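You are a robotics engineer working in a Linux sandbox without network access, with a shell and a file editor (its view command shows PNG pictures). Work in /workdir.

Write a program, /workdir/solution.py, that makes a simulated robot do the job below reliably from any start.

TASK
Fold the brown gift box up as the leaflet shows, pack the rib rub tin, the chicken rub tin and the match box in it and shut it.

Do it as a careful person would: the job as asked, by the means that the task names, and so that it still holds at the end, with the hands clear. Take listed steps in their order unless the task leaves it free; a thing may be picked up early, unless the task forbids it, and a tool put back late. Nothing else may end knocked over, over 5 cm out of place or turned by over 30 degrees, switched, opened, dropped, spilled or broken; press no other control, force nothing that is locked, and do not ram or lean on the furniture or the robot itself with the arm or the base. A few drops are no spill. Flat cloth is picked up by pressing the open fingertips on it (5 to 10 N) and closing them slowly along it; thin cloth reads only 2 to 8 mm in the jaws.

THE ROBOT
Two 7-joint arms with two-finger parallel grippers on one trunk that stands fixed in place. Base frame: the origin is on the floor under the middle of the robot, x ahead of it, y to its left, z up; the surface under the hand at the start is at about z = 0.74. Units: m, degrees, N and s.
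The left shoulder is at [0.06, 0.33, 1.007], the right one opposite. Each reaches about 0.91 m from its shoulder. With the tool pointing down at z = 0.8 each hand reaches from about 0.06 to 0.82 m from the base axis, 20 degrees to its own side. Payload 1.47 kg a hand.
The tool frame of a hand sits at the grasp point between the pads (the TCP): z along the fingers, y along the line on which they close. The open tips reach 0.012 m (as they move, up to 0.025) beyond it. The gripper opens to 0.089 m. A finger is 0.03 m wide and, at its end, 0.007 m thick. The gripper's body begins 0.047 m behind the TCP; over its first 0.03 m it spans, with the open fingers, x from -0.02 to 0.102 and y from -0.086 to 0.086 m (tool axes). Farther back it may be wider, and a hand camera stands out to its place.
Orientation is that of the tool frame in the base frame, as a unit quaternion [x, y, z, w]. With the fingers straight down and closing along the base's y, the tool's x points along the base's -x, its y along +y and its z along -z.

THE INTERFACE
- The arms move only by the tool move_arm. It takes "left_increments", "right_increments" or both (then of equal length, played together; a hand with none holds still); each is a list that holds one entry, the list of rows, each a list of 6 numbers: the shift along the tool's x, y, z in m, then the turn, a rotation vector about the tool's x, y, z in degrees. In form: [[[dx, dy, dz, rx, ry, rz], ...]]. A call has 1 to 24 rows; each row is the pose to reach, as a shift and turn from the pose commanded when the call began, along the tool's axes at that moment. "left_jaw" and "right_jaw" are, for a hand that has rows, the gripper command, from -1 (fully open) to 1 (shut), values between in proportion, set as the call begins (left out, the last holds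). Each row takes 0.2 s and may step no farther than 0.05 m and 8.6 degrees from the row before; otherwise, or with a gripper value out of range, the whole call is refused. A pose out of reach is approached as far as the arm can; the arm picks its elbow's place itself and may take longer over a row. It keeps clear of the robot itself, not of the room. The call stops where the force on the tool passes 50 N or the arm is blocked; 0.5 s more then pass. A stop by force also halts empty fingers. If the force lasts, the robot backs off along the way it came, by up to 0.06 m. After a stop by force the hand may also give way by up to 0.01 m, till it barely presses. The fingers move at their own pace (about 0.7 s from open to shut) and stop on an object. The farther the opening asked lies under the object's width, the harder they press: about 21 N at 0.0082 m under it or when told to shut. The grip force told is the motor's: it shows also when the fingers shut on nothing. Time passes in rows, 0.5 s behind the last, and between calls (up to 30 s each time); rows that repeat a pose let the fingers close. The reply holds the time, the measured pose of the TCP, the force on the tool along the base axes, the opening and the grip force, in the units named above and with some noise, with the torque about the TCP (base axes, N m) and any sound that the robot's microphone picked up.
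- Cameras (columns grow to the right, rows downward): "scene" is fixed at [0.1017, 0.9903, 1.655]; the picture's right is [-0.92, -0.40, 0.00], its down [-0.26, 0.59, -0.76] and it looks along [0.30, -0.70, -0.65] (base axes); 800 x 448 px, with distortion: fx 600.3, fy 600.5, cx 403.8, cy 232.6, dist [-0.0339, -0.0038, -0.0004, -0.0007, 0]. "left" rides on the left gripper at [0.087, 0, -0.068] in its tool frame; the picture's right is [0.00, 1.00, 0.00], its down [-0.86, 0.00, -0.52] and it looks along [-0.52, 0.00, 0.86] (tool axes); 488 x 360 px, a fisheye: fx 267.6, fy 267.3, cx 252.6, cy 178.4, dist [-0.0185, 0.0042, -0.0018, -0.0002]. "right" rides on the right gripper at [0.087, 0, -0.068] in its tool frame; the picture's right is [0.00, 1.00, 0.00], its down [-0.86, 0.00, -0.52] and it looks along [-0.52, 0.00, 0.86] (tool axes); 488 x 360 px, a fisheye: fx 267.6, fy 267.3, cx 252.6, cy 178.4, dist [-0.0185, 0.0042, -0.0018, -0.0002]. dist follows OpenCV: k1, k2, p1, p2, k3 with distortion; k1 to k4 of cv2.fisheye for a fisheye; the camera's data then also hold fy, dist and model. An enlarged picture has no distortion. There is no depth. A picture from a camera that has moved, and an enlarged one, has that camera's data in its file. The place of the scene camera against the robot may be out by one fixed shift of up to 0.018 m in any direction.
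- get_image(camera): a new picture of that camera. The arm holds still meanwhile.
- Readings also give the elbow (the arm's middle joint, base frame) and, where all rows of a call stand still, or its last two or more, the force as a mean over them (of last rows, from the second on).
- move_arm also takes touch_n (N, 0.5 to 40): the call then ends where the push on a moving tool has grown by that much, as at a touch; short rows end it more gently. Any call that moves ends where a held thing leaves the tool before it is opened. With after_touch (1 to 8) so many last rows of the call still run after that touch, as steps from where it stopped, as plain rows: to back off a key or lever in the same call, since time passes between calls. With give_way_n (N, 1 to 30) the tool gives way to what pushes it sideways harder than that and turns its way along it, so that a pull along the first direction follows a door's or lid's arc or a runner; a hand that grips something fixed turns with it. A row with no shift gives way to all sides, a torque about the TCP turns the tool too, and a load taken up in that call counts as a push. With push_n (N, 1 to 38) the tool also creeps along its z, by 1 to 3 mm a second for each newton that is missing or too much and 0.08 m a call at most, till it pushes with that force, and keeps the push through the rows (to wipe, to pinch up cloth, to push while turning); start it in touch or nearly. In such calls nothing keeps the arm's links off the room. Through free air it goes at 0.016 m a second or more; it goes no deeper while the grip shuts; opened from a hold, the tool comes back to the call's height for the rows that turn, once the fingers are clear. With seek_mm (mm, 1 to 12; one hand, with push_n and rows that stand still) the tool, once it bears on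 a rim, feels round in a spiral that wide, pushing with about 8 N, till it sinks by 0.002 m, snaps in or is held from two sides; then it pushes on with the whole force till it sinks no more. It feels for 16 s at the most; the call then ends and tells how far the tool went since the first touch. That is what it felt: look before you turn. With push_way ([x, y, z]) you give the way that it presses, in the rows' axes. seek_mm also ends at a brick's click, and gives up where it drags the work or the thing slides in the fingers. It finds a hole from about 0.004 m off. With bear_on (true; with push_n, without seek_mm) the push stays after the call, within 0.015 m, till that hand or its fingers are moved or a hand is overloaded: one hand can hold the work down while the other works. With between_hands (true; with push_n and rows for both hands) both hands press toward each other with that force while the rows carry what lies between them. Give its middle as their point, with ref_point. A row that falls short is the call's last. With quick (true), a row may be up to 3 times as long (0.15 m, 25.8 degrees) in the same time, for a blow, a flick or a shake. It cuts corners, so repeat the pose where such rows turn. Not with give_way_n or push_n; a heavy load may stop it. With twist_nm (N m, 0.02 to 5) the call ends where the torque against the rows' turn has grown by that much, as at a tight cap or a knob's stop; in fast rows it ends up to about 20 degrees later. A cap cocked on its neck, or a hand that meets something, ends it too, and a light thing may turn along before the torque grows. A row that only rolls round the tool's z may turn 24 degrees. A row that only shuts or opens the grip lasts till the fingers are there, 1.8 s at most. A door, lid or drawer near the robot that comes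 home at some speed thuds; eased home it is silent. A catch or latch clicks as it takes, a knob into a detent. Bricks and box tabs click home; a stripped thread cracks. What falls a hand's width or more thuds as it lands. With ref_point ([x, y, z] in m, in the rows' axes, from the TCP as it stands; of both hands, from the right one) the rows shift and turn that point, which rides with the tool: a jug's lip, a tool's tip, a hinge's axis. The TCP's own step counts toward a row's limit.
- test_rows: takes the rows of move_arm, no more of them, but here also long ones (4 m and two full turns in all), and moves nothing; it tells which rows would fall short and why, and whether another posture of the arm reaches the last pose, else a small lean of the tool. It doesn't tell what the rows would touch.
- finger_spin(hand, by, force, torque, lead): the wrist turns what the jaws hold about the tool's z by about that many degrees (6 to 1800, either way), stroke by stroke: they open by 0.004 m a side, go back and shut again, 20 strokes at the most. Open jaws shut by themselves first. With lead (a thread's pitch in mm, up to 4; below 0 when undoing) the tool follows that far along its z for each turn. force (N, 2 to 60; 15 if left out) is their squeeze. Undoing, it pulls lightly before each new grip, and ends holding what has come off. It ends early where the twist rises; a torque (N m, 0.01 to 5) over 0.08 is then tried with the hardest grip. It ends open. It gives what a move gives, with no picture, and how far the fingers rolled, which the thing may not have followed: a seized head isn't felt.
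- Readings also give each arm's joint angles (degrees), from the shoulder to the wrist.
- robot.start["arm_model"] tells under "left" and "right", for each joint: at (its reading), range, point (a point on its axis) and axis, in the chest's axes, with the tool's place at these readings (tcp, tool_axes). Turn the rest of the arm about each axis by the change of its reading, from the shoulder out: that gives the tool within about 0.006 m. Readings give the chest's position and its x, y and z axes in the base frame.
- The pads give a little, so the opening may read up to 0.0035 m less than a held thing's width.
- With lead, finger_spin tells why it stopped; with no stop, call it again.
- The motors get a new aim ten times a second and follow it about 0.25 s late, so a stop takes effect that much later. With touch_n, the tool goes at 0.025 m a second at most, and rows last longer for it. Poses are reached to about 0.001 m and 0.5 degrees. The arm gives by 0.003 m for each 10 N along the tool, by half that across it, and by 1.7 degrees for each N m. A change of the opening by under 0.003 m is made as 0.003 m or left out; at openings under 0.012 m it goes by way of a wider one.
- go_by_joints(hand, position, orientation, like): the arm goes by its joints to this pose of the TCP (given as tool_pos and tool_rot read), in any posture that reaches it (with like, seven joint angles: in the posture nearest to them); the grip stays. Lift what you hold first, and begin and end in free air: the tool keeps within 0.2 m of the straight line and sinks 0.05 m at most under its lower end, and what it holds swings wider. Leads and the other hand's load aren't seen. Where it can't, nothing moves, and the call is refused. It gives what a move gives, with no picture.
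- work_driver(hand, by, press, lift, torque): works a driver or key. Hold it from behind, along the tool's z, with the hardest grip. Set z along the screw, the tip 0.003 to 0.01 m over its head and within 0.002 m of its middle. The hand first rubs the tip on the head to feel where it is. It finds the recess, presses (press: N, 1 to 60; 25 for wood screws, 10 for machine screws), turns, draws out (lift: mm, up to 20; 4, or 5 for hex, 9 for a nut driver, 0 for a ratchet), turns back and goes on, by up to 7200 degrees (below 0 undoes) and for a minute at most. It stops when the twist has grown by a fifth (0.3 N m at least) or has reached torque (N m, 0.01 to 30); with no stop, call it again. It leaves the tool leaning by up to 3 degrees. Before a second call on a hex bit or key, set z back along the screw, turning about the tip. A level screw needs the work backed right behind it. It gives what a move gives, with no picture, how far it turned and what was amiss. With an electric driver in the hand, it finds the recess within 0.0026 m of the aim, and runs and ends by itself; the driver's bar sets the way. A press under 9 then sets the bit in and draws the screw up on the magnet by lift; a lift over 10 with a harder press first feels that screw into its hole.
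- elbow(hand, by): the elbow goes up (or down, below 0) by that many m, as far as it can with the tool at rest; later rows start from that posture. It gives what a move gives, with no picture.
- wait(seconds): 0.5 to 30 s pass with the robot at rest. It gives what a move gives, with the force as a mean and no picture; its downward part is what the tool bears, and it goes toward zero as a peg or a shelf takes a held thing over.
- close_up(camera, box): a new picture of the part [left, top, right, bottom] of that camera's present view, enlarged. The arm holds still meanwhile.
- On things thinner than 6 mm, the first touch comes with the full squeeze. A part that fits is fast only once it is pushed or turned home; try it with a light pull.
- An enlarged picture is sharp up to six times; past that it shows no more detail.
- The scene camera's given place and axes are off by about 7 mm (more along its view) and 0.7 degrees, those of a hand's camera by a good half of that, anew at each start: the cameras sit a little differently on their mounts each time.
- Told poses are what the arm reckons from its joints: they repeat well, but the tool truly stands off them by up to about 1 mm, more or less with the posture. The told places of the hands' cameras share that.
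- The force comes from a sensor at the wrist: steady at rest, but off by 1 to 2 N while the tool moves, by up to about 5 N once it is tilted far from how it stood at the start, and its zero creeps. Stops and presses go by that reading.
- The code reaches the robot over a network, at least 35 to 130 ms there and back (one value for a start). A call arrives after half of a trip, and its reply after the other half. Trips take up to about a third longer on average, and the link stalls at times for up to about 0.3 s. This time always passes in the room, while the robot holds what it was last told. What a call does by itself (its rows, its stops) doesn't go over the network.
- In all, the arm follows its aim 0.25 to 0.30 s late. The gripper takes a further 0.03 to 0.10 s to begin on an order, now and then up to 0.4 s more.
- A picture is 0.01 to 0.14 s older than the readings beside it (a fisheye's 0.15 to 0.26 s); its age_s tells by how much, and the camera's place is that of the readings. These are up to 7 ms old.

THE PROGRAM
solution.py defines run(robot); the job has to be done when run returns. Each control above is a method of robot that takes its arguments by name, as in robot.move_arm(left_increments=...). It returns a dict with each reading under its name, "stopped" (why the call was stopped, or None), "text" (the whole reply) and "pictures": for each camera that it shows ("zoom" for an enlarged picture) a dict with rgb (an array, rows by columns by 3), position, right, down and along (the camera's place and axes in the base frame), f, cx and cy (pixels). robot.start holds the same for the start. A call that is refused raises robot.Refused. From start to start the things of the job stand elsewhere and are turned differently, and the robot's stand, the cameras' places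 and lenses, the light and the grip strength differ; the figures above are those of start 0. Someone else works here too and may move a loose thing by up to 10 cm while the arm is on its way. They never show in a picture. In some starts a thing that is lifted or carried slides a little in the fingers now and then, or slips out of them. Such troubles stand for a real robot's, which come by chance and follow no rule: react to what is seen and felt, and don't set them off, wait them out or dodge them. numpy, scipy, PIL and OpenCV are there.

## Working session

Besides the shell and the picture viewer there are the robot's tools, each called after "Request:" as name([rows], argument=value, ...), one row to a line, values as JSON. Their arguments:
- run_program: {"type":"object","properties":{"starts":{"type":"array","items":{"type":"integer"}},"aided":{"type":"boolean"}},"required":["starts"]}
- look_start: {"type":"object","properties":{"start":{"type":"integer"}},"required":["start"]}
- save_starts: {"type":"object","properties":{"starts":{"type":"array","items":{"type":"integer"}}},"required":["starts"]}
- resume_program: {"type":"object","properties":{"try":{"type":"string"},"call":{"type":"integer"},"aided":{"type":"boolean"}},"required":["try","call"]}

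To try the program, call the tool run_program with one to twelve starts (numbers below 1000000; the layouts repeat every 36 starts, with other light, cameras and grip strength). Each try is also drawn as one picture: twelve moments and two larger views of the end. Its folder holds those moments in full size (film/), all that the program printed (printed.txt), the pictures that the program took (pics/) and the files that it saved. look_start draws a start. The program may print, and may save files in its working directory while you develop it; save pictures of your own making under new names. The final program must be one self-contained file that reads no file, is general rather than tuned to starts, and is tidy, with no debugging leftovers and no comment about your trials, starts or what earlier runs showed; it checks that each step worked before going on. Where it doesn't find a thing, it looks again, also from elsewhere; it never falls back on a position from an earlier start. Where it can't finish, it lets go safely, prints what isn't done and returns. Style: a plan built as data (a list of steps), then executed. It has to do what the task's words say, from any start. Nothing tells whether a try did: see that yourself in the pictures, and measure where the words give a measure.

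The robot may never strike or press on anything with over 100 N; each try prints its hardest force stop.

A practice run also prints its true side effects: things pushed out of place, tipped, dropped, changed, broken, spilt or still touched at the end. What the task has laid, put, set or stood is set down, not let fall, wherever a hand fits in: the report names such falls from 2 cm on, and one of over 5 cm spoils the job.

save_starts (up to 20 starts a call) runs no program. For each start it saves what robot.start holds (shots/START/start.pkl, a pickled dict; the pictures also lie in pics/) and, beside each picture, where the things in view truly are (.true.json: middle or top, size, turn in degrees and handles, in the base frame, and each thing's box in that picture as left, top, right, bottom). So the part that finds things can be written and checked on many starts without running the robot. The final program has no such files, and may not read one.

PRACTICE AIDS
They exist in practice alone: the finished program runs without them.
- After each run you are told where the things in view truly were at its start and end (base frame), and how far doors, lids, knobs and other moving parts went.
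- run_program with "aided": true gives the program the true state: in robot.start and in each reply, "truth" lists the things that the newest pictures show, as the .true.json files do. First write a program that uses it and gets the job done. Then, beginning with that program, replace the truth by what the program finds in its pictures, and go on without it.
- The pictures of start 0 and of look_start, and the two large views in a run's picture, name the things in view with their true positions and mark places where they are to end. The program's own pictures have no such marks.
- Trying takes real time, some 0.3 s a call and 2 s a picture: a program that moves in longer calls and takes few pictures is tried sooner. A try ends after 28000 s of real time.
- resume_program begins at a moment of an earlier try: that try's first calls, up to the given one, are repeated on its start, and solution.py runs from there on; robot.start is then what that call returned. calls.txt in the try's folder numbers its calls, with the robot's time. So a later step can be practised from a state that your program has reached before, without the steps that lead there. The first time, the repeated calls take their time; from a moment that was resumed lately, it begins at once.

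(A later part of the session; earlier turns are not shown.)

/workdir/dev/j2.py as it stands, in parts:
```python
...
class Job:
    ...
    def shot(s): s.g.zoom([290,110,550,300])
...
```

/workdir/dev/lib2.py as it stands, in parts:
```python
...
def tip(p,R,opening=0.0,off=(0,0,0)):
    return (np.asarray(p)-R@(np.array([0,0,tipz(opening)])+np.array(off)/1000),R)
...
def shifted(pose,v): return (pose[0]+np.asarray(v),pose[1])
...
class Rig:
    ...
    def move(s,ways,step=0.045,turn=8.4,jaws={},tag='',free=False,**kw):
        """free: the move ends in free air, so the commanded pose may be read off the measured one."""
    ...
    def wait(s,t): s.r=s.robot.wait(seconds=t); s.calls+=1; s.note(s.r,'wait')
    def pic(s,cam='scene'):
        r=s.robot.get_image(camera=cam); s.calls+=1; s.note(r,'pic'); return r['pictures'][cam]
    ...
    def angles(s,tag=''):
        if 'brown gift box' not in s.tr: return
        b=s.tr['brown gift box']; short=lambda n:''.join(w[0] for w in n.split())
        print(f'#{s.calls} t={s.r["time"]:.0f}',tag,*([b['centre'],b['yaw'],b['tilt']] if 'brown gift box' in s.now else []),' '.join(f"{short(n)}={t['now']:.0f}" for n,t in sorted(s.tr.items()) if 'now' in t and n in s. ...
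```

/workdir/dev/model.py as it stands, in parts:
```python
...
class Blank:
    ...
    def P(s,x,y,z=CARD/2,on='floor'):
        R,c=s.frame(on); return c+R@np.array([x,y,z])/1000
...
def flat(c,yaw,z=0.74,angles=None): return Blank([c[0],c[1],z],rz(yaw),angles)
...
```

```bash
cd /workdir; cat dev/j2.py; echo ------; cat dev/j3.py; echo ------; cat dev/t1.py
```

```text
SLANT={'front':40,'back':25}; TABLE=0.74; HOLD=72; SWING=20
def lowest(B): return min(B.P(x,y,0,on=n)[2] for n,v in PANELS.items() for x,y in v[3])
def grounded(B): return B.moved(UP*(TABLE-lowest(B)))
def holding(B,h): return B.pinch('front',SIDE[h]*HOLD,-111.5,(0,1),(-SIDE[h],0))
LIKE={'drag':(15,0,15,125,0,55,30),'hook':(35,0,35,150,-60,35,30),'hold':(30,0,20,135,-20,35,-30),'wing':(-20,30,10,110,70,80,120),'back ear':(-20,30,10,110,70,80,120),'front ear':(-20,10,10,130,70,80,0),
      'side':(0,10,0,130,50,60,20),'home':(0,-20,0,130,0,70,90)}
class Job:
    def __init__(s,robot):
        s.g=Rig(robot); s.edge=0.315; s.B=flat([0.487,-0.042],-94); s.still=True; s.work=0.55
    def observe(s,tag=''):
        g=s.g
        if 'brown gift box' in g.now:
            T=truebox(g); s.B=Blank(T.c,T.R,{**s.B.a,**{k:v for k,v in T.a.items() if TRUE[k] in g.now}})
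        g.angles(tag); return s.B
    def shot(s): s.g.zoom([290,110,550,300])
    def stroke(s,shift,turn):
        g=s.g; m=s.B.P(0,30,0)
        def pair(t,z):
            u=rz(turn*(t-0.5))@np.array([0,1.,0]); c=m+shift*t+UP*z
            return {h:tip(c-SIDE[h]*0.11*u,rot([1,0,0],SIDE[h]*15)@down(0)) for h in HANDS}
        ways=lambda L:{h:[w[h] for w in L] for h in HANDS}
        g.move(ways([pair(0,0.05)]),jaws=dict(left=0,right=0),tag='above',free=True)
        g.move(ways([pair(0,0.007)]),step=0.025,tag='near')
        g.move(ways([pair(0,0.007)]*5),push_n=8,push_way=-UP,tag='press')
        dz={h:g.cmd[h][0]-pair(0,0.007)[h][0] for h in HANDS}
        n=int(np.clip(np.ceil((np.linalg.norm(shift)+0.11*abs(np.radians(turn)))/0.008),2,24))
        g.move(ways([{h:shifted(w,dz[h]) for h,w in pair(t,0.007).items()} for t in np.linspace(0,1,n+1)[1:]]),push_n=8,push_way=-UP,tag='drag')
        g.move(ways([pair(1,0.05)]),step=0.02,tag='up',free=True)
    def drag(s):
        goal=flat([s.edge+0.1095,np.interp(s.edge,[0.2,0.38],[0.12,0.06])],-90)
        for h in HANDS: s.g.go(h,(np.array([0.45,-0.2*SIDE[h],0.95]),down(0)),LIKE['drag'],'drag')
        for i in range(8):
            B=s.observe('drag')
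            turn=wrap(goal.yaw-B.yaw); shift=goal.P(0,30,0)-B.P(0,30,0)
            if abs(turn)<2 and abs(shift[0])<0.005 and abs(shift[1])<0.015: return
            s.stroke(shift/0.78,np.clip(turn/0.52,-64,64)); s.B=goal
    def front_wall(s):
        g=s.g; B=s.B; opening=0.058
        W=lambda a:holding(B.bent(front=a),'right')
        R=W(57)[1]; near=-np.sign(R[:,1]@B.V(0,1,0))
        hook=lambda y,z:tip(B.P(HOLD,y,z),R,opening,(0,near*opening*500,0))
        press=lambda z:tip(B.P(-50,25,z),rot([1,0,0],-15)@rot([0,1,0],10)@down(0))
        g.move({'left':[press(60),press(10)],'right':[raised(g.cmd['right'],0.88)]},tag='to floor')
        g.move({'left':[press(10)]*8},push_n=20,push_way=-UP,bear_on=True,tag='hold')
        g.go('right',shifted(hook(-141,-22),B.V(0,0.04,0.13)),LIKE['hook'],'hook')
        g.move({'right':[hook(-141,30),hook(-141,-22)]},step=0.03,jaws=dict(right=opening),tag='hook')
        s.still=False
        g.move({'right':[hook(-126,-22),hook(-122,-5),hook(-117,10),W(57)]},step=0.007,tag='lift'); g.angles('lifted')
        g.grip(right=0); g.angles('pinched')
        g.move({'left':[back(g.cmd['left'],0.08),(np.array([0.45,0.32,0.98]),down(0))]},tag='away',free=True)
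        g.move({'right':[shifted(W(a),-UP*0.002*min(1,(a-57)/30)) for a in [*steps(57,143,7),143,143]]},tag='fold front'); g.tell('right',g.cmd['right'],'max',True); g.angles('max')
        g.move({'right':[W(a) for a in steps(143,72,8)]},tag='unfold')
        g.grip(right=0.02); s.B=B.bent(front=72); s.still=True; s.observe('front')
        g.move({'right':[holding(s.B,'right')]},free=True,tag='reseat'); g.grip(right=0)
    def back_wall(s):
        g=s.g; B=s.B; goal=flat([s.work,0],-90); rest=B.a['front']; first=0.5
        via=[np.clip(0.44,s.edge+0.09,s.edge+0.16),B.c[1]]
        def state(roll,back,lid,front,go):
            F=flat([np.interp(go,[0,0.5,1],[B.c[i],via[i],goal.c[i]]) for i in (0,1)],B.yaw+(goal.yaw-B.yaw)*go,angles=dict(front=rest+front,back=back,lid=lid))
            return grounded(F.swung((0,-66.5,0),(0,1,0),roll))
        wing=lambda S:S.pinch('left wing',-132,210,(1,0),(0,-1))
        K0=(13,0,0,0,first); H=state(*K0); s.still=False
        g.move({'right':[holding(state(*k),'right') for k in keyed([(0,)*5,K0],[6])]},tag='lift blank'); g.angles('lifted'); s.B=H; s.still=True
        g.go('left',shifted(back(wing(H),0.08),UP*0.10),LIKE['wing'],'wing')
        g.move({'left':[back(wing(H),0.06),wing(H)]},step=0.025,jaws=dict(left=0.05),tag='onto wing'); g.grip(left=0); g.angles('wing')
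        for keys,n in (([K0,(11,15,6,6,first),(0,50,4,6,first),(0,85,0,0,1)],[4,7,8]),([(0,85,0,0,1),(0,138,-9,-14,1)],[9])):
            L=[state(*k) for k in keyed(keys,n)]; s.still=False
            g.move({'left':[wing(S) for S in L],'right':[holding(S,'right') for S in L]},tag='fold back'); g.angles()
            s.B=L[-1]; s.still=True
        s.B=s.B.bent(front=rest)
    def crease_back(s):
        g=s.g; B=s.B; rest=B.a['front']
        wing=lambda a,way:B.bent(back=a,lid=way-a).pinch('left wing',-132,210,(1,0),(0,-1))
        R=rot(B.V(1,0,0),-15)@frame(-UP,B.V(-1,0,0))
        press=lambda a,gap=0:tip(B.bent(back=a).P(50,66.5+48,-gap-6.3*abs(sin(165-a)),'back'),R)
        s.still=False
        g.move({'right':[holding(B.bent(front=rest-8),'right')]},tag='ease')
        g.grip(right=0.025); P=back(g.cmd['right'],0.05); s.B=B.bent(front=rest-4,back=130,lid=0); s.still=True
        g.move({'right':[P,shifted(P,B.V(0.17,0,0.0)),shifted(press(112),B.V(0.17,0.01,0.10)),shifted(press(112),B.V(0,0.02,0.05)),press(112)]},jaws=dict(right=0.025),tag='round',free=True)
        g.grip(right=0); s.still=False; g.verbose=1; W=g.cmd['left']
        g.move({'right':[press(a) for a in (120,128,134)]},tag='meet'); g.angles('met')
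        g.grip(left=0.07); g.move({'left':[back(W,0.06)]},tag='off'); g.angles('off'); s.shot()
        g.move({'right':[press(a) for a in (144,152,160,168,174,179,179,179)]},tag='crease'); g.angles('creased'); s.shot()
        g.move({'right':[press(a) for a in (170,158,146,134)]},tag='release'); g.angles('released'); s.shot()
        g.move({'left':[wing(132,128)]},tag='on'); g.grip(left=0); g.angles('on')
        g.move({'right':[press(120),press(108),shifted(press(108),B.V(0,0.02,0.05)),shifted(press(112),B.V(0.19,0.03,0.10))]},tag='leave',free=True); g.angles('left it'); s.B=B.bent(back=130,lid=0); s.still=True
        g.move({'right':[shifted(back(holding(B,'right'),0.08),B.V(0.17,0,0))]},tag='return')
        g.move({'left':[wing(a,a-6) for a in steps(132,90,7)]},tag='unfold'); g.angles('unfolded'); g.verbose=0; s.B=B.bent(back=90,lid=-6)
        g.grip(left=0.05)
        g.move({'left':[back(g.cmd['left'],0.08)]},free=True,tag='off wing'); P=holding(s.observe('back'),'right'); s.shot()
        g.move({'right':[back(P,0.08),P]},jaws=dict(right=0.03),tag='onto hold'); g.grip(right=0); s.observe('held')
    def ear(s,h,wall):
        g=s.g; B=s.B; k=SIDE[h]; e=1 if wall=='back' else -1; on=f'{h} {wall} ear'; slant=SLANT[wall]
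        def at(f,gap=0,v=24):
            yaw=np.interp(f,[90,140],[0,YAW[wall]])
            R=rot(B.V(0,e,0,wall),k*yaw*e*SG)@frame(B.V(-k*cos(slant),-e*sin(slant),0,wall),B.V(0,e*ROLL[wall],1,wall))
            S=B.with_({on:f}); n=np.abs(R.T@S.V(0,0,1,on))
            return tip(S.P(k*(104.8+42-8*sin(f)),e*(66.5+v),-(16*n[0]+6.3*n[1]+gap),on),R)
        start=at(0,10,38)
        g.go(h,shifted(back(start,0.07),UP*0.11),LIKE[wall+' ear'],wall+' ear')
        g.move({h:[back(start,0.06),start]},jaws={h:0},tag='to ear',free=True)
        s.still=False
        g.move({h:[at(0,0,32)]+[at(f) for f in [*np.linspace(15,178,12),178]]},tag='ear'); g.tell(h,g.cmd[h],'ear',True); g.angles('ear in'); s.B=B.with_({on:178}); s.still=True
        if g.dry: g.move({h:[g.cmd[h]]},tag='check')
        s.B=B.with_({on:88}); s.still=False
        g.move({h:[at(f,4) for f in np.linspace(178,70,7)[1:]]+[shifted(back(at(70,4),0.07),UP*0.05),shifted(back(at(70,4),0.09),UP*0.1)]},tag='ear back'); s.still=True; s.observe('ear')
    def let_go(s,h):
        g=s.g; g.grip(**{h:0.03}); P=back(g.cmd[h],0.07); g.move({h:[P,shifted(P,[0,-SIDE[h]*0.2,0.06])]},free=True,tag='let go')
    def take_hold(s,h):
        g=s.g; P=holding(s.observe('free'),h)
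        g.go(h,shifted(back(P,0.1),[0,-SIDE[h]*0.1,0.04]),LIKE['hold'],'hold')
        g.move({h:[back(P,0.06),P]},jaws={h:0.03},step=0.03,tag='onto hold',free=True); g.grip(**{h:0}); s.observe('held')
    def carried(s,h,S):
        Q=S.R@s.B.R.T; p,R=s.g.cmd[h]; return (S.c+Q@(p-s.B.c),Q@R)
    def clamp_ears(s,h):
        g=s.g; k=SIDE[h]; o=OTHER[h]; B=s.B
        g.move({o:[holding(B.bent(front=a),o) for a in steps(B.a['front'],90,7)]},tag='upright'); s.B=B=B.bent(front=90)
        corner=B.R.T@(B.with_({f'{h} back ear':90}).P(k*165.5,68.5,on=f'{h} back ear')-B.c)*1000; y=(corner[1]-5.8)/2+1.5
        R=rot(B.V(1,0,0),1)@frame(-UP,B.V(0,-1,0)); at=lambda x,y,z:tip(B.P(k*x,y,z),R,0.003)
        g.go(h,at(115,y-10,170),LIKE['clamp'],'clamp')
        g.move({h:[at(115,y,90),at(113,y,corner[2]+2)]},jaws={h:0.055},step=0.03,tag='over ears',free=True)
        g.move({h:[at(104.8,y,corner[2]+2)]*3},jaws={h:0},tag='pinch ears'); g.angles('pinched'); s.shot(); g.verbose=1; s.still=False
        g.move({h:[at(104.8,y/2,corner[2]/2+4),at(104.8,0,5),at(104.8,0,5)]},step=0.006,tag='down'); g.angles('down')
        z=(g.meas(h)[0]-at(104.8,0,5)[0])[2]*1000
        g.move({h:[at(104.8,0,5-z)]*2},tag='down'); g.angles('down')
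        g.move({h:[at(104.8,0,6)]*2},tag='ease'); g.angles('eased'); g.verbose=0
        s.B=B.with_({'back':90,f'{h} back ear':90,f'{h} front ear':90}); s.still=True; s.shot()
    def finger(s,h,X,z,lean,opening=0.0,y=-42):
        """The inner finger's pad edge at (X, z)."""
        B=s.B; k=SIDE[h]
        R=rot(B.V(0,1,0),k*lean)@rot(B.V(1,0,0),TILT)@frame(-UP,B.V(0,CAM,0))
        inward=np.sign(R[:,1]@B.V(-k,0,0))
        return tip(B.P(k*X,y,z+2.5),R,opening,(0,inward*opening*500,0))
    def swing(s,h,yaw):
        B=s.B; L=[B.swung((0,0,0),(0,0,1),a) for a in steps(0,yaw-B.yaw,7)]; s.still=False
        s.g.move({h:[s.carried(h,S) for S in L]},tag='swing'); s.B=L[-1]; s.still=True; s.observe('swung')
    def raise_side(s,h):
        g=s.g; k=SIDE[h]; o=OTHER[h]
        if SWING: s.swing(o,-90+k*SWING)
        B=s.B; F=lambda *a:s.finger(h,*a)
        rolled=lambda a:B.swung((-k*108.2,0,0),(0,1,0),-k*a).with_({f'{o} outer':B.a.get(f'{o} outer',0) if B.a.get(f'{o} outer',0)>45 else a})
        H={a:s.carried(o,rolled(a)) for a in (0,5,11)}
        start=F(238,12,50); outside=shifted(start,B.V(k*0.06,0,0.004))
        g.go(h,shifted(outside,UP*0.13),LIKE['side'],'side')
        s.B=rolled(11); g.move({h:[between(g.cmd[h],outside,0.5),outside],o:[H[5],H[11]]},jaws={h:0},tag='roll',free=True); g.angles('rolled')
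        g.move({h:[start]},step=0.02,tag='under'); s.B=B; s.still=False
        arc=[F(108.2+r*cos(a)+10*sin(a),1.4+r*sin(a)-14*cos(a),l) for a,r,l in keyed([(12,130,50),(92,118,35)],[11])]
        g.move({h:[start]*2+arc,o:[H[5],H[0]]},tag='raise'); g.angles('raised')
    def roll_side(s,h):
        g=s.g; F=lambda *a:s.finger(h,*a); B=s.B; s.still=False
        g.move({h:[F(92,120,33,0.06),F(73,104,30,0.06),F(62,79,30,0.06),F(64,58,20,0.06),F(66,45,12,0.06)]},step=0.012,jaws={h:0.06},tag='over'); g.angles('over')
        g.move({h:[F(74,36,5,0.04),F(74,8,0,0.04)]},step=0.01,jaws={h:0.04},tag='deep'); g.angles('deep')
        for o in (0.03,0.02):
            g.move({h:[F(111-o*1000,8,0,o)]},jaws={h:o},tag='squeeze',free=True); g.angles(o)
        g.move({h:[F(100,8,0,0.0096)]*3},jaws={h:0},tag='clamp'); g.tell(h,g.cmd[h],'clamp',True); g.angles('clamp')
        s.B=B.with_({f'{h} outer':90,f'{h} top':90,f'{h} inner':90,f'{h} front ear':90,f'{h} back ear':90}); s.still=True
    def seat(s,h):
        g=s.g; F=lambda *a:s.finger(h,*a); g.verbose=1
        g.move({h:[F(70,14,0,0.07)]},jaws={h:0.07},tag='open',free=True); g.angles('open')
        g.move({h:[F(70,14,0,0.07)]*8},push_n=15,push_way=-UP,tag='seat'); g.angles('seat'); print('   tcp z',g.meas(h)[0][2]-0.74)
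        g.move({h:[F(70,35,0,0.07)]},tag='up',free=True); g.angles('seated'); g.verbose=0
    def hold_side(s,h):
        g=s.g; g.move({h:[s.finger(h,100,32,0,0.0096,-30)]*2},jaws={h:0},tag='hold side'); s.observe('holding')
    def unclamp(s,h):
        g=s.g; g.grip(**{h:0.03}); P=back(g.cmd[h],0.1); g.move({h:[P,shifted(P,[0,-SIDE[h]*0.1,0.04])]},free=True,tag='let go'); s.observe('unclamped')
def part1(j):
    j.drag(); j.front_wall(); j.back_wall(); j.crease_back(); j.ear('left','back'); j.ear('left','front'); part2(j)
def part2(j):
    j.clamp_ears('left'); j.let_go('right'); part3(j)
def part3(j):
    j.ear('right','front'); j.ear('right','back'); j.raise_side('right'); j.roll_side('right')
TILT=3; CAM=1; SWING=0; LIKE['clamp']=(-15,12,42,115,-10,55,-145); SLANT['front']=30
ROLL={'front':0,'back':0.3}; YAW={'front':4,'back':17}; SG=-1; SLANT['front']=35
------
ITEMS={'match box':('left',0.046,-30,-67),'rib rub tin':('right',0.054,26,63),'chicken rub tin':('right',0.054,-4,-4)}
LIKE.update(pick=(0,0,0,120,0,60,-60),put=(-15,12,42,115,-10,55,-145),flap=(10,-10,10,90,0,90,-150),lid=(-25,45,22,96,72,83,46),tuck=(10,0,10,100,0,70,120),stop=(-20,30,10,100,70,80,-60))
def pack(s,name):
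    g=s.g; h,width,x0,x1=ITEMS[name]; B=s.B; k=SIDE[h]; t=g.tr[name]; c=np.r_[t['centre'][:2],TABLE]
    az=k*90+((t['yaw']-k*90+90)%180-90); R=down(az); over=width+0.024; hz=0.006
    lean=rot([0,1,0],-3); grasp=lambda z:tip(c+R[:,0]*0.012+UP*z,R@lean,width)
    g.go(h,grasp(0.1),LIKE['pick'],'pick')
    g.move({h:[grasp(0.04),grasp(hz)]},jaws={h:over},step=0.03,tag='onto item',free=True); g.grip(**{h:0}); g.tell(h,g.cmd[h],'gripped',True)
    g.move({h:[grasp(0.115)]},tag='lift')
    R=frame(-UP,B.V(0,-1,0))@lean; at=lambda x,z,o=width:tip(B.P(x,-8,z),R,o)
    g.move({h:[at(k*230,115),at(x0,110),at(x0,30)]},tag='in'); g.move({h:[at(x0,4)]},step=0.006,touch_n=4,tag='set'); 
    g.move({h:[g.cmd[h]]},jaws={h:width+0.005},tag='release',free=True); g.move({h:[at(x0,30)]},tag='up',free=True)
    if x1!=x0:
        side=np.sign(x1); off=side*(width*500+12.3)
        g.move({h:[at(x0-off-side*5,30,0)]*2},jaws={h:0},tag='beside'); g.move({h:[at(x0-off-side*5,6,0),at(x1-off,6,0),at(x1-off-side*4,20,0)]},step=0.01,tag='slide')
    g.move({h:[at(-k*0,120),at(k*150,140)]},tag='out'); t=g.tr[name]; print(name,np.round(B.R.T@(t['centre']-B.c)*1000),t['yaw'],name in g.now)
def hold_flap(s,h):
    g=s.g; B=s.B; P=B.pinch('flap',-SIDE[h]*10,272,(0,-1),(0,0)) if 0 else tip(B.P(-SIDE[h]*10,270,on='flap'),frame(B.V(0,-1,0,'flap'),B.V(SIDE[h],0,0)),0.003)
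    g.go(h,shifted(back(P,0.09),B.V(SIDE[h]*0.15,-0.05,0)),LIKE['tuck'],'flap'); g.move({h:[back(P,0.085),P]},jaws={h:0.06},step=0.03,tag='onto flap',free=True); g.grip(**{h:0}); g.angles('flap held')
def wing_pose(s,h,w,gap=0,opening=0.085,y=208):
    B=s.B; k=SIDE[h]; on=f'{h} wing'; S=B.with_({on:w}); R=frame(B.V(-k,0,0,'lid'),B.V(0,-1,0,'lid'))
    front=np.sign(R[:,1]@B.V(0,0,1,'lid'))
    return tip(S.P(k*(97+42),y,-(1.4+3.2*abs(cos(w))+gap)+1.4,on),R,opening,(0,front*(opening*500+3.2),0))
def fold_wing(s,h):
    g=s.g; B=s.B; k=SIDE[h]; W=lambda *a:wing_pose(s,h,*a); start=W(0,14)
    g.go(h,shifted(back(start,0.11),UP*0.03+B.V(0,-0.05,0)),LIKE['lid'],'lid'); g.move({h:[back(start,0.04),start]},jaws={h:0.085},tag='behind wing',free=True); s.still=False
    g.move({h:[W(w) for w in np.linspace(0,125,10)]},tag='wing'); g.angles('wing pushed')
    P=tip(B.P(k*62,208,CARD,'lid'),g.cmd[h][1],0.006)
    g.move({h:[P]*4},jaws={h:0},tag='flatten'); g.tell(h,P,'flat',True); g.angles('wing flat'); s.B=B.with_({f'{h} wing':178}); s.still=True
def free_wing(s,h):
    g=s.g; W=lambda *a:wing_pose(s,h,*a); s.still=False
    g.move({h:[g.cmd[h]]*3+[W(w,3) for w in (120,105,90,75)]+[back(W(75,3),0.05)]},jaws={h:0.085},tag='off wing',free=True); s.B=s.B.with_({f'{h} wing':90}); s.still=True; g.angles('wing free')
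def flap_pose(s,h,lid,f,d,gap=0,opening=0.085):
    B=s.B; S=B.bent(lid=lid,flap=f); R=frame(-UP,B.V(SIDE[h],0,0)); front=np.sign(R[:,1]@B.V(0,-1,0)); n=abs(R[:,1]@S.V(0,0,1,'flap'))
    return tip(S.P(TUCKX,269+d,-(3.2*n+gap),'flap'),R,opening,(0,front*(opening*500+3.2),0))
TUCKX=-15
def crease_flap(s,h):
    g=s.g; B=s.B; k=SIDE[h]; R=rot(B.V(0,1,0),k*20)@frame(-UP,B.V(k,0,0))
    def F(f,d,gap=0):
        S=B.bent(flap=f); n=np.abs(R.T@S.V(0,0,1,'flap')); return tip(S.P(k*40,269+d,-(16*n[0]+6.3*n[1]+gap),'flap'),R)
    g.go(h,shifted(F(0,48,16),B.V(k*0.15,0,0.04)),LIKE['tuck'],'tuck'); g.move({h:[shifted(F(0,48,16),UP*0.04),F(0,48,16)]},jaws={h:0},tag='behind flap',free=True); s.still=False
    g.move({h:[F(f,np.interp(f,[0,60,120],[48,42,38])) for f in np.linspace(0,120,11)]},tag='flap'); g.angles('flap pushed')
    g.move({h:[F(f,38,2) for f in (105,90,75,60,45)]+[shifted(F(45,38,2),B.V(0,-0.02,0.03))]},tag='flap back'); s.B=s.B.bent(flap=62); s.still=True; g.angles('flap rests')
def tuck(s,h):
    g=s.g; o=OTHER[h]; k=SIDE[o]; B=s.B; F=lambda *a:flap_pose(s,h,*a)
    R=frame(B.V(-k*0.7,-0.45,-0.55),B.V(0,1,0)); stop=tip(B.P(TUCKX,66.5+1.4+15,62),R)
    g.go(o,shifted(stop,B.V(k*0.12,0.03,0.05)),LIKE['stop'],'stop'); g.move({o:[shifted(stop,B.V(0,0.015,0)),stop]},jaws={o:0},tag='backstop',free=True); g.move({h:[F(3,62,36,25)]},jaws={h:0.085},tag='over flap'); s.still=False; g.verbose=1
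    for keys,n in (([(3,62,36),(25,85,36)],[5]),([(25,85,36),(45,108,35)],[5]),([(45,108,35),(60,116,34)],[4]),([(60,116,34),(70,108,34)],[3])):
        g.move({h:[F(*a) for a in keyed(keys,n)]},tag='tuck'); g.angles('tuck'); s.B=B.bent(lid=keys[1][0],flap=keys[1][1]); s.still=True
        if g.dry: g.move({h:[g.cmd[h]]},tag='check')
        s.still=False
    s.shot(); R=g.cmd[h][1]; front=np.sign(R[:,1]@B.V(0,-1,0)); at=lambda y,z:tip(B.P(TUCKX,y,z),R,0.085,(0,front*42.5,0))
    g.move({h:[at(-66,86),at(-73,82),at(-73,79)]},step=0.005,tag='lid down'); g.angles('lid down')
    g.move({h:[at(-73,120)],o:[shifted(stop,B.V(0,0.02,0)),shifted(stop,B.V(k*0.14,0.03,0.06))]},tag='up'); g.angles('free'); s.shot()
    P=lambda z:tip(B.P(0,-45,z),R)
    g.move({h:[P(120),P(120),P(95)]},jaws={h:0},tag='over lid'); g.move({h:[P(70)]},step=0.005,touch_n=8,tag='press'); g.angles('pressed')
    g.move({h:[P(160)]},tag='up',free=True); g.wait(2); g.angles('end'); s.shot()
def shut(j):
    hold_flap(j,'left'); fold_wing(j,'right'); j.g.grip(left=0.04); j.g.move({'left':[back(j.g.cmd['left'],0.09),shifted(back(j.g.cmd['left'],0.09),[0,0.2,0])]},free=True,tag='off flap')
    fold_wing(j,'left'); free_wing(j,'left'); crease_flap(j,'left'); free_wing(j,'right'); j.observe(); tuck(j,'left')
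------
def run(robot):
    j=Job(robot); g=j.g; j.B=flat([0.53,-0.001],-88,angles={'front':89,'back':88,'lid':3,'left front ear':74,'left back ear':70,'right front ear':90,'right back ear':90,'right outer':90,'right top':90,'right inner':90})
    if g.dry: g.tr={'match box':dict(centre=np.array([0.485,0.401,0.748]),yaw=79),'rib rub tin':dict(centre=np.array([0.479,-0.463,0.748]),yaw=100),'chicken rub tin':dict(centre=np.array([0.592,-0.363,0.748]),yaw=80)}
    S=flat([0.495,0],-90,angles=j.B.a); g.move({'right':[j.carried('right',S)]},step=0.015,tag='shift'); j.B=S; j.observe('shifted')
    j.ear('left','front'); j.ear('left','back'); j.raise_side('left'); j.roll_side('left'); j.seat('left')
    g.move({h:[g.cmd[h]]*2+[shifted(g.cmd[h],UP*0.1),shifted(g.cmd[h],[0,-SIDE[h]*0.12,0.12])] for h in HANDS},jaws=dict(left=0.07,right=0.07),tag='clear',free=True); j.observe('tray'); j.shot()
    for n in ITEMS: pack(j,n)
    j.observe('packed'); j.shot(); shut(j)
```

```bash
cd /workdir; cat dev/lib2.py dev/model.py dev/j2.py dev/j3.py dev/t1.py > solution.py; ls runs | tail -3; sed -n 95,110p runs/028_start12/calls.txt | cut -c1-160
```

```text
026_start12
027_start12
028_start12
95 183.9 s move_arm
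96 185.3 s move_arm
97 185.5 s close_up
98 187.1 s move_arm
99 188.5 s move_arm
100 190.8 s move_arm
101 191.8 s move_arm
102 193.0 s move_arm
103 194.1 s move_arm
104 196.0 s move_arm
105 196.1 s close_up
106 199.1 s go_by_joints
107 200.6 s move_arm
108 202.0 s move_arm
109 205.3 s move_arm
110 208.0 s move_arm
```

Request:
resume_program(try="runs/028_start12", call=104, aided=true)

```text
start 12: the program ran to its end; ended at 386 s after 90 calls; force stops 0; side effects: none; picture: runs/029_start12/film.png
truly, at the start (base frame, m): brown gift box middle [0.487, -0.042, 0.741], turned -94.0 degrees; rib rub tin middle [0.479, -0.463, 0.748], turned 100.0 degrees; brown gift box inside top [0.491, -0.043, 0.743], turned -94.0 degrees; chicken rub tin middle [0.592, -0.363, 0.748], turned 80.0 degrees; match box middle [0.486, 0.392, 0.748], turned 79.0 degrees; brown gift box left outer wall middle [0.498, 0.102, 0.741], turned to 0.0 degrees (shut 90.0, open 0.0); brown gift box left front ear middle [0.396, 0.1, 0.741], turned to -0.0 degrees (shut 90.0, open 0.0); brown gift box left wall top middle [0.501, 0.142, 0.741], turned to 0.0 degrees (shut 90.0, open 0.0); brown gift box left inner wall middle [0.504, 0.181, 0.741], turned to 0.0 degrees (shut 90.0, open 0.0); brown gift box left back ear middle [0.599, 0.084, 0.741], turned to 0.0 degrees (shut 90.0, open 0.0); brown gift box front wall middle [0.384, -0.034, 0.741], turned to 0.0 degrees (shut 90.0, open 0.0); brown gift box back wall middle [0.59, -0.05, 0.741], turned to -0.0 degrees (shut 90.0, open 0.0); brown gift box right inner wall middle [0.47, -0.266, 0.741], turned to 0.0 degrees (shut 90.0, open 0.0); brown gift box right front ear middle [0.375, -0.169, 0.741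], turned to -0.0 degrees (shut 90.0, open 0.0); brown gift box left lid wing middle [0.701, 0.066, 0.741], turned to 0.0 degrees (shut 90.0, open 0.0); brown gift box right wall top middle [0.473, -0.227, 0.741], turned to 0.0 degrees (shut 90.0, open 0.0)
truly, at the end (base frame, m): brown gift box middle [0.496, 0.002, 0.741], turned -89.0 degrees; brown gift box lid middle [0.497, 0.002, 0.822], turned to 82.1 degrees (shut 90.0, open 0.0); brown gift box right back ear middle [0.534, -0.102, 0.776], turned to 89.6 degrees (shut 90.0, open 0.0); brown gift box right wall top middle [0.499, -0.103, 0.815], turned to 86.1 degrees (shut 90.0, open 0.0); brown gift box front wall middle [0.429, 0.001, 0.778], turned to 89.1 degrees (shut 90.0, open 0.0); brown gift box left wall top middle [0.494, 0.107, 0.815], turned to 87.8 degrees (shut 90.0, open 0.0); brown gift box right lid wing middle [0.495, -0.088, 0.796], turned to 103.4 degrees (shut 90.0, open 0.0); brown gift box right outer wall middle [0.499, -0.106, 0.778], turned to 89.6 degrees (shut 90.0, open 0.0); brown gift box right inner wall middle [0.499, -0.099, 0.779], turned to 93.3 degrees (shut 90.0, open 0.0); brown gift box left front ear middle [0.457, 0.107, 0.777], turned to 89.6 degrees (shut 90.0, open 0.0); brown gift box back wall middle [0.562, 0.004, 0.778], turned to 90.9 degrees (shut 90.0, open 0.0); brown gift box left inner wall middle [0.494, 0.104, 0.779], turned to 91.6 degrees (shut 90.0, open 0.0); brown gift box left outer wall middle [0.494, 0.111, 0.778], turned to 89.6 degrees (shut 90.0, open 0.0); brown gift box left back ear middle [0.53, 0.108, 0.776], turned to 89.6 degrees (shut 90.0, open 0.0); leaflet middle [0.973, 0.067, 0.873], turned -83.0 degrees
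truly, parts that move: brown gift box left outer wall turns from 90 (shut) to 0 (open) degrees: 0 at the start, 0 to 90.3 on the way, 89.6 at the end; brown gift box left front ear turns from 90 (shut) to 0 (open) degrees: -0 at the start, -0 to 172 on the way, 89.6 at the end; brown gift box left wall top turns from 90 (shut) to 0 (open) degrees: 0 at the start, 0 to 99.7 on the way, 87.8 at the end; brown gift box left inner wall turns from 90 (shut) to 0 (open) degrees: 0 at the start, 0 to 109 on the way, 91.6 at the end; brown gift box left back ear turns from 90 (shut) to 0 (open) degrees: 0 at the start, 0 to 171.8 on the way, 89.6 at the end; brown gift box front wall turns from 90 (shut) to 0 (open) degrees: 0 at the start, 0 to 89.5 on the way, 89.1 at the end; brown gift box back wall turns from 90 (shut) to 0 (open) degrees: -0 at the start, -0 to 91.1 on the way, 90.9 at the end; brown gift box right inner wall turns from 90 (shut) to 0 (open) degrees: 0 at the start, 0 to 100.8 on the way, 93.3 at the end
t] l e=[ 1.  2. -0.] 0.1 F=[-1.  0.  0.] o=7.2 [-23  41  26 112  79  77  30]
#68 t=345 wing flat [0.499, -0.001, 0.742] -90.0 1 lbe=90 liw=92 llw=172 low=90 lwt=88 rbe=90 riw=93 rlw=172 row=90 rwt=86
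#69 t=350 wing free [0.5, 0.0, 0.742] -90.0 1 bw=90 lbe=90 llw=90 lwt=88 rbe=90 riw=93 rlw=172 row=90 rwt=86
#72 t=356 flap pushed [0.496, -0.002, 0.742] -88.0 0 bw=89 fw=89 llw=90 lwt=88 l=2 rbe=90 riw=93 rlw=172 row=90 rwt=86 tf=112
#73 t=358 flap rests [0.499, 0.0, 0.742] -90.0 1 bw=89 fw=89 llw=90 lwt=88 rbe=90 riw=93 rlw=172 row=90 rwt=86 tf=56
#74 t=362 wing free [0.501, 0.002, 0.741] -89.0 0 bw=89 fw=89 llw=90 lwt=88 l=2 rbe=90 riw=93 rlw=104 row=90 rwt=86 tf=56
#74 t=362  [0.501, 0.002, 0.741] -89.0 0 bw=89 fw=89 llw=90 lwt=88 l=2 rbe=90 riw=93 rlw=104 row=90 rwt=86 tf=56
#78[tuck] l e=[-0.  0.  2.] 0.3 F=[ 0. -1.  3.] o=85.2 
#78 t=369 tuck [0.501, 0.002, 0.741] -89.0 0 bw=91 lbe=90 liw=92 llw=90 lwt=88 l=22 rbe=90 riw=93 rlw=103 rwt=86 tf=84
#79[tuck] l e=[-2.  0.  2.] 0.3 F=[-2. -1.  2.] o=85.5 
#79 t=371 tuck [0.504, 0.001, 0.741] -89.0 0 bw=91 fw=90 lbe=90 llw=90 lwt=88 l=43 rbe=90 riw=93 rlw=103 rwt=86 tf=101
#80[tuck] l e=[-2.  0.  1.] 0.3 F=[-4. -0.  3.] o=86.1 
#80 t=372 tuck [0.505, 0.001, 0.741] -89.0 0 bw=91 fw=90 lfe=90 liw=92 llw=90 low=90 lwt=88 l=58 rbe=90 rlw=103 tf=108
#81[tuck] l e=[1. 0. 5.] 1.3 F=[-1.  2.  7.] o=87.2 
#81 t=374 tuck [0.505, 0.001, 0.741] -89.0 0 bw=91 fw=89 lfe=90 liw=92 llw=90 low=90 lwt=88 l=65 rbe=90 rlw=103 tf=106
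#83[lid down] l e=[5. 1. 8.] 1.3 F=[ 1. -1.  1.] o=84.4 [ 13  20  26 116 -13  46 137]in row 4 (left hand): the held thing left the tool; the commanded pose is now
#83 t=376 lid down [0.496, 0.002, 0.741] -89.0 0 bw=91 fw=89 lbe=90 lfe=90 liw=92 llw=90 low=90 lwt=88 l=73 rlw=103 tf=102
#84[up] l e=[ 1.  0. -0.] 0.2 F=[-0. -0. -1.] o=84.0 
#84[up] r e=[-1.  0. -1.] 0.3 F=[-0. -0. -0.] o=0.0 
#84 t=378 free [0.496, 0.002, 0.741] -89.0 0 bw=91 fw=89 lfe=90 liw=92 llw=90 low=90 lwt=88 l=73 rlw=103 rwt=86 tf=102
#86[over lid] l e=[1. 0. 0.] 0.6 F=[0. 0. 1.] o=0.0 
#87[press] l e=[ 1. -1. 19.] 0.6 F=[0. 1. 1.] o=0.0 [ 15  19  26 115 -10  49 138]in row 4 (left hand): the force on the tool changed by as much as was asked; 
#87 t=381 pressed [0.496, 0.002, 0.741] -89.0 0 bw=91 fw=89 lfe=90 liw=92 llw=89 lwt=88 l=82 riw=93 rlw=104 rwt=86 tf=96
#88[up] l e=[-1.  0. -1.] 0.4 F=[ 0. -0. -1.] o=0.0 
#89 t=386 end [0.496, 0.002, 0.741] -89.0 0 fw=89 lfe=90 llw=89 lwt=88 l=82 rbe=90 riw=93 rlw=103 row=90 rwt=86 tf=96
```

View /workdir/runs/029_start12/film.png

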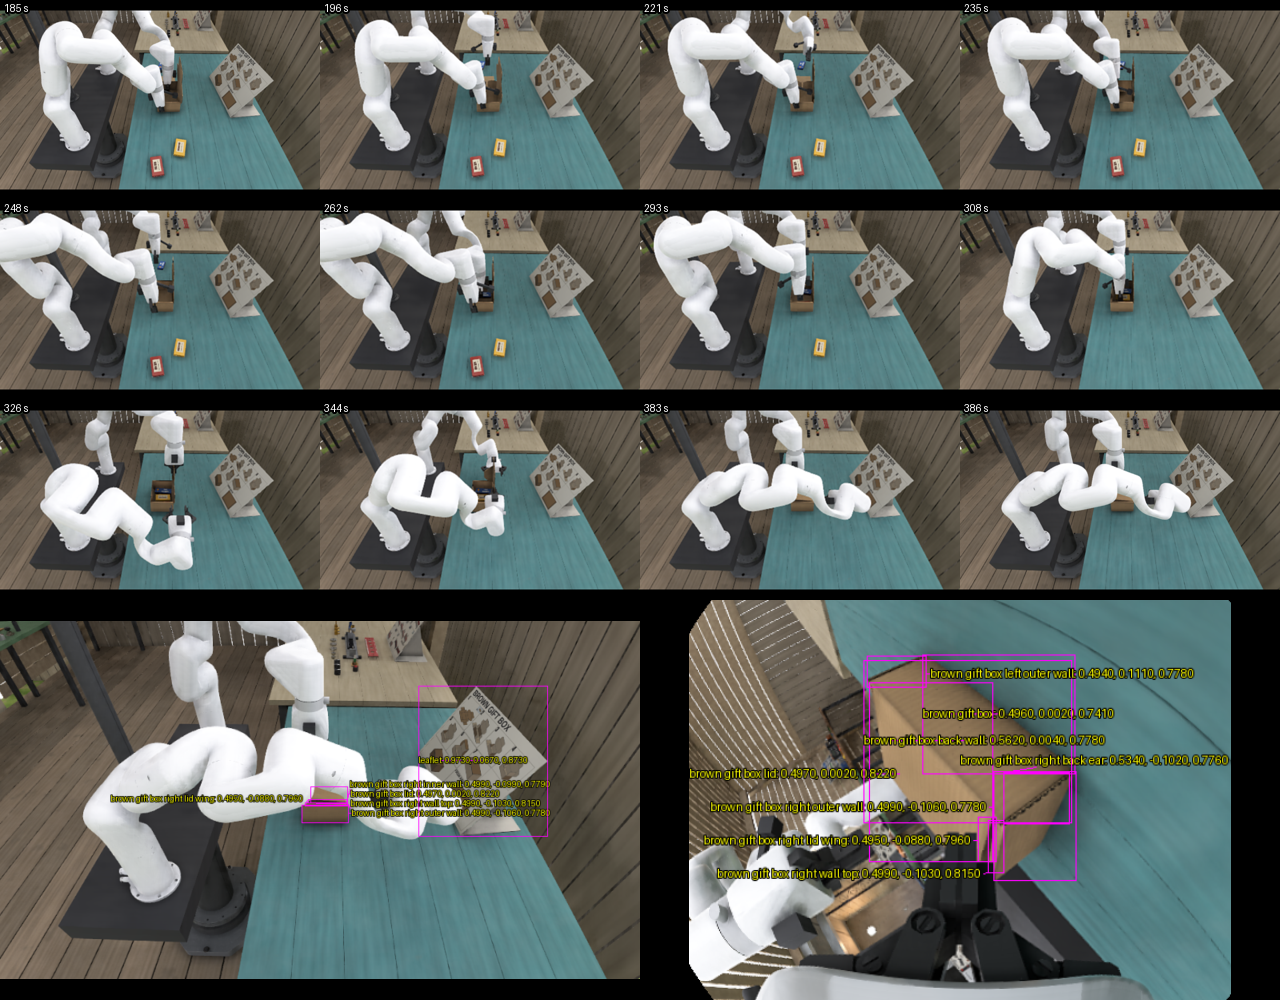

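```bash
cd /workdir; cut -c1-230 runs/029_start12/printed.txt | head -90
```

```text
#1 t=197 shifted [0.495, 0.0, 0.741] -90.0 0 bw=88 fw=89 lbe=69 l=3 rbe=90 riw=94 row=90 rwt=86
#4[ear] l e=[-0.  0.  0.] 0.1 F=[ 1. -1. -0.] o=0.0 [ 25  23 -13 134  85  59 -62]
#4 t=206 ear in [0.493, 0.0, 0.742] -89.0 0 bw=88 fw=89 lbe=69 lfe=172 rbe=90 riw=94 row=90 rwt=86
#5 t=209 ear [0.495, 0.0, 0.742] -90.0 0 bw=88 fw=89 lfe=89 l=3 rbe=90 riw=94 row=90 rwt=86
#8[ear] l e=[-0. -1. -0.] 0.2 F=[-2. -1. -0.] o=0.0 [ 16  31  -6 127 106  59 132]
#8 t=218 ear in [0.497, 0.0, 0.742] -90.0 0 bw=88 fw=89 lbe=172 lfe=89 rbe=90 riw=94 row=90 rwt=86
#9 t=221 ear [0.495, 0.0, 0.742] -90.0 0 bw=88 fw=89 l=3 rbe=90 riw=94 row=90 rwt=86
#11 t=228 rolled [0.494, -0.002, 0.761] -90.0 11 bw=88 fw=89 l=3 rbe=90 riw=94 row=90 rwt=86
#13 t=232 raised [0.495, 0.0, 0.743] -90.0 1 fw=89 lfe=89 liw=6 low=85 lwt=6 rbe=90 riw=94 row=90 rwt=86
#14 t=235 over [0.495, 0.0, 0.742] -90.0 0 fw=89 lbe=90 lfe=90 liw=26 low=90 lwt=100 rbe=90 riw=94 row=90 rwt=86
#15 t=236 deep [0.495, 0.0, 0.742] -90.0 0 fw=89 lbe=90 lfe=90 liw=58 low=90 lwt=99 rbe=90 riw=94 row=90 rwt=86
#16 t=238 0.03 [0.495, 0.001, 0.742] -90.0 0 fw=89 lbe=90 lfe=90 liw=64 low=89 lwt=98 rbe=90 riw=94 row=90 rwt=86
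#17 t=239 0.02 [0.495, 0.001, 0.742] -90.0 0 fw=89 lbe=90 lfe=90 liw=85 low=89 lwt=83 rbe=90 riw=94 row=90 rwt=86
#18[clamp] l e=[-0. -0.  1.] 0.3 F=[ 0. -2.  2.] o=9.2 [  4  16  25 134 -17  29  43]
#18 t=240 clamp [0.495, 0.0, 0.741] -90.0 0 fw=89 lbe=90 lfe=90 liw=109 low=90 lwt=71 rbe=90 riw=94 row=90 rwt=86
#19[open] l e=[ 0.  0. -0.] 0.1 F=[ 0. -0. -0.] o=70.5 
#19 t=242 open [0.495, 0.0, 0.742] -90.0 0 fw=89 lbe=90 lfe=90 liw=101 low=90 lwt=79 rbe=90 riw=94 row=90 rwt=86
#20[seat] l e=[ 1. -1. -5.] 0.4 F=[-4.  2. 13.] o=70.5 
   >> 20 seat ['heard: click, click']
#20 t=244 seat [0.495, -0.001, 0.741] -90.0 0 fw=89 lbe=90 lfe=90 liw=92 low=90 lwt=88 rbe=90 riw=94 row=90 rwt=86
   tcp z 0.030000000000000027
#21[up] l e=[-0.  0. -2.] 0.0 F=[-0. -0. -1.] o=70.5 
#21 t=246 seated [0.495, 0.0, 0.742] -90.0 0 fw=89 lbe=90 lfe=90 liw=92 low=90 lwt=88 rbe=90 riw=94 row=90 rwt=86
#22 t=248 tray [0.495, 0.0, 0.741] -90.0 0 lbe=90 lfe=90 liw=92 low=90 lwt=88 rbe=90 riw=93 row=90 rwt=86
#26[gripped] l e=[ 0. -0.  0.] 0.2 F=[ 0. -0. -0.] o=45.2 [  -9   13    1  139   -6   27 -103]
#29[set] l e=[ 0. -0.  6.] 0.3 F=[ 0. -0.  0.] o=45.2 [  19   26   17  119  -16   34 -132]in row 5 (left hand): the force on the tool changed by as much as was asked; 
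match box [-67.   7.  11.] -9.0 True
#37[gripped] r e=[ 0. -0. -0.] 0.3 F=[-0. -0.  1.] o=54.0 [ -21   14    5  138   -9   27 -108]
#40[set] r e=[0. 0. 5.] 0.1 F=[0. 0. 0.] o=54.0 [  14   28   22  118  -21   35 -129]in row 5 (right hand): the force on the tool changed by as much as was asked;
rib rub tin [63.  8. 11.] -173.0 True
#48[gripped] r e=[-0. -0.  1.] 0.3 F=[-1. -0.  2.] o=54.0 [ -2  29   1 113  -6  39 -77]
#51[set] r e=[0. 0. 6.] 0.2 F=[-0. -0.  1.] o=54.0 [  20   30   19  114  -19   37 -128]in row 5 (right hand): the force on the tool changed by as much as was asked;
chicken rub tin [-4.  4. 11.] -180.0 True
#54 t=311 packed [0.495, 0.0, 0.741] -90.0 0 lbe=90 lfe=90 liw=92 low=90 lwt=88 rbe=90 riw=93 row=90 rwt=86
#58 t=322 flap held [0.495, 0.0, 0.741] -90.0 0 bw=89 fw=89 lwt=88 l=2 rbe=90 riw=93 row=90 rwt=86
#61 t=331 wing pushed [0.493, 0.002, 0.742] -90.0 0 bw=90 fw=89 lwt=88 rbe=90 riw=93 rlw=121 row=90 rwt=86
#62[flat] r e=[ 1. -0. -1.] 0.5 F=[-1. -1. -0.] o=7.5 [-22  41  25 111  79  77  30]
#62 t=333 wing flat [0.498, -0.001, 0.742] -89.0 0 bw=90 fw=89 lwt=88 rbe=90 riw=93 rlw=172 row=90 rwt=86
#67 t=344 wing pushed [0.501, -0.003, 0.742] -90.0 1 lbe=90 liw=92 llw=117 low=90 lwt=88 rbe=90 riw=93 rlw=172 row=90 rwt=86
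#68[flat] l e=[ 1.  2. -0.] 0.1 F=[-1.  0.  0.] o=7.2 [-23  41  26 112  79  77  30]
#68 t=345 wing flat [0.499, -0.001, 0.742] -90.0 1 lbe=90 liw=92 llw=172 low=90 lwt=88 rbe=90 riw=93 rlw=172 row=90 rwt=86
#69 t=350 wing free [0.5, 0.0, 0.742] -90.0 1 bw=90 lbe=90 llw=90 lwt=88 rbe=90 riw=93 rlw=172 row=90 rwt=86
#72 t=356 flap pushed [0.496, -0.002, 0.742] -88.0 0 bw=89 fw=89 llw=90 lwt=88 l=2 rbe=90 riw=93 rlw=172 row=90 rwt=86 tf=112
#73 t=358 flap rests [0.499, 0.0, 0.742] -90.0 1 bw=89 fw=89 llw=90 lwt=88 rbe=90 riw=93 rlw=172 row=90 rwt=86 tf=56
#74 t=362 wing free [0.501, 0.002, 0.741] -89.0 0 bw=89 fw=89 llw=90 lwt=88 l=2 rbe=90 riw=93 rlw=104 row=90 rwt=86 tf=56
#74 t=362  [0.501, 0.002, 0.741] -89.0 0 bw=89 fw=89 llw=90 lwt=88 l=2 rbe=90 riw=93 rlw=104 row=90 rwt=86 tf=56
#78[tuck] l e=[-0.  0.  2.] 0.3 F=[ 0. -1.  3.] o=85.2 
#78 t=369 tuck [0.501, 0.002, 0.741] -89.0 0 bw=91 lbe=90 liw=92 llw=90 lwt=88 l=22 rbe=90 riw=93 rlw=103 rwt=86 tf=84
#79[tuck] l e=[-2.  0.  2.] 0.3 F=[-2. -1.  2.] o=85.5 
#79 t=371 tuck [0.504, 0.001, 0.741] -89.0 0 bw=91 fw=90 lbe=90 llw=90 lwt=88 l=43 rbe=90 riw=93 rlw=103 rwt=86 tf=101
#80[tuck] l e=[-2.  0.  1.] 0.3 F=[-4. -0.  3.] o=86.1 
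#80 t=372 tuck [0.505, 0.001, 0.741] -89.0 0 bw=91 fw=90 lfe=90 liw=92 llw=90 low=90 lwt=88 l=58 rbe=90 rlw=103 tf=108
#81[tuck] l e=[1. 0. 5.] 1.3 F=[-1.  2.  7.] o=87.2 
#81 t=374 tuck [0.505, 0.001, 0.741] -89.0 0 bw=91 fw=89 lfe=90 liw=92 llw=90 low=90 lwt=88 l=65 rbe=90 rlw=103 tf=106
#83[lid down] l e=[5. 1. 8.] 1.3 F=[ 1. -1.  1.] o=84.4 [ 13  20  26 116 -13  46 137]in row 4 (left hand): the held thing left the tool; the commanded pose is now
#83 t=376 lid down [0.496, 0.002, 0.741] -89.0 0 bw=91 fw=89 lbe=90 lfe=90 liw=92 llw=90 low=90 lwt=88 l=73 rlw=103 tf=102
#84[up] l e=[ 1.  0. -0.] 0.2 F=[-0. -0. -1.] o=84.0 
#84[up] r e=[-1.  0. -1.] 0.3 F=[-0. -0. -0.] o=0.0 
#84 t=378 free [0.496, 0.002, 0.741] -89.0 0 bw=91 fw=89 lfe=90 liw=92 llw=90 low=90 lwt=88 l=73 rlw=103 rwt=86 tf=102
#86[over lid] l e=[1. 0. 0.] 0.6 F=[0. 0. 1.] o=0.0 
#87[press] l e=[ 1. -1. 19.] 0.6 F=[0. 1. 1.] o=0.0 [ 15  19  26 115 -10  49 138]in row 4 (left hand): the force on the tool changed by as much as was asked; 
#87 t=381 pressed [0.496, 0.002, 0.741] -89.0 0 bw=91 fw=89 lfe=90 liw=92 llw=89 lwt=88 l=82 riw=93 rlw=104 rwt=86 tf=96
#88[up] l e=[-1.  0. -1.] 0.4 F=[ 0. -0. -1.] o=0.0 
#89 t=386 end [0.496, 0.002, 0.741] -89.0 0 fw=89 lfe=90 llw=89 lwt=88 l=82 rbe=90 riw=93 rlw=103 row=90 rwt=86 tf=96
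```

```bash
cd /workdir; cat > dev/t2.py <<'E'
def run(robot):
    j=Job(robot); g=j.g; g.verbose=1; B=flat([0.496,0.002],-89); R=g.cmd['left'][1]; P=lambda z:tip(B.P(0,-52,z),R)
    g.move({'left':[P(100)]},tag='over',free=True)
    for z in (88,82,78,75,73,71):
        g.move({'left':[P(z)]*2},step=0.005,tag=f'z{z}'); g.angles()
    g.move({'left':[P(100)]},tag='up',free=True); g.angles('up'); g.wait(10); g.angles('later')
    g.move({'left':[P(200),shifted(P(200),[0,0.25,0])]},tag='away'); j.shot(); g.pic('right')
E
cat dev/lib2.py dev/model.py dev/j2.py dev/j3.py dev/t2.py > solution.py; tail -6 runs/029_start12/calls.txt
```

```text
189 378.4 s close_up
190 379.7 s move_arm
191 381.1 s move_arm
192 383.0 s move_arm
193 385.7 s wait
194 385.8 s close_up
```

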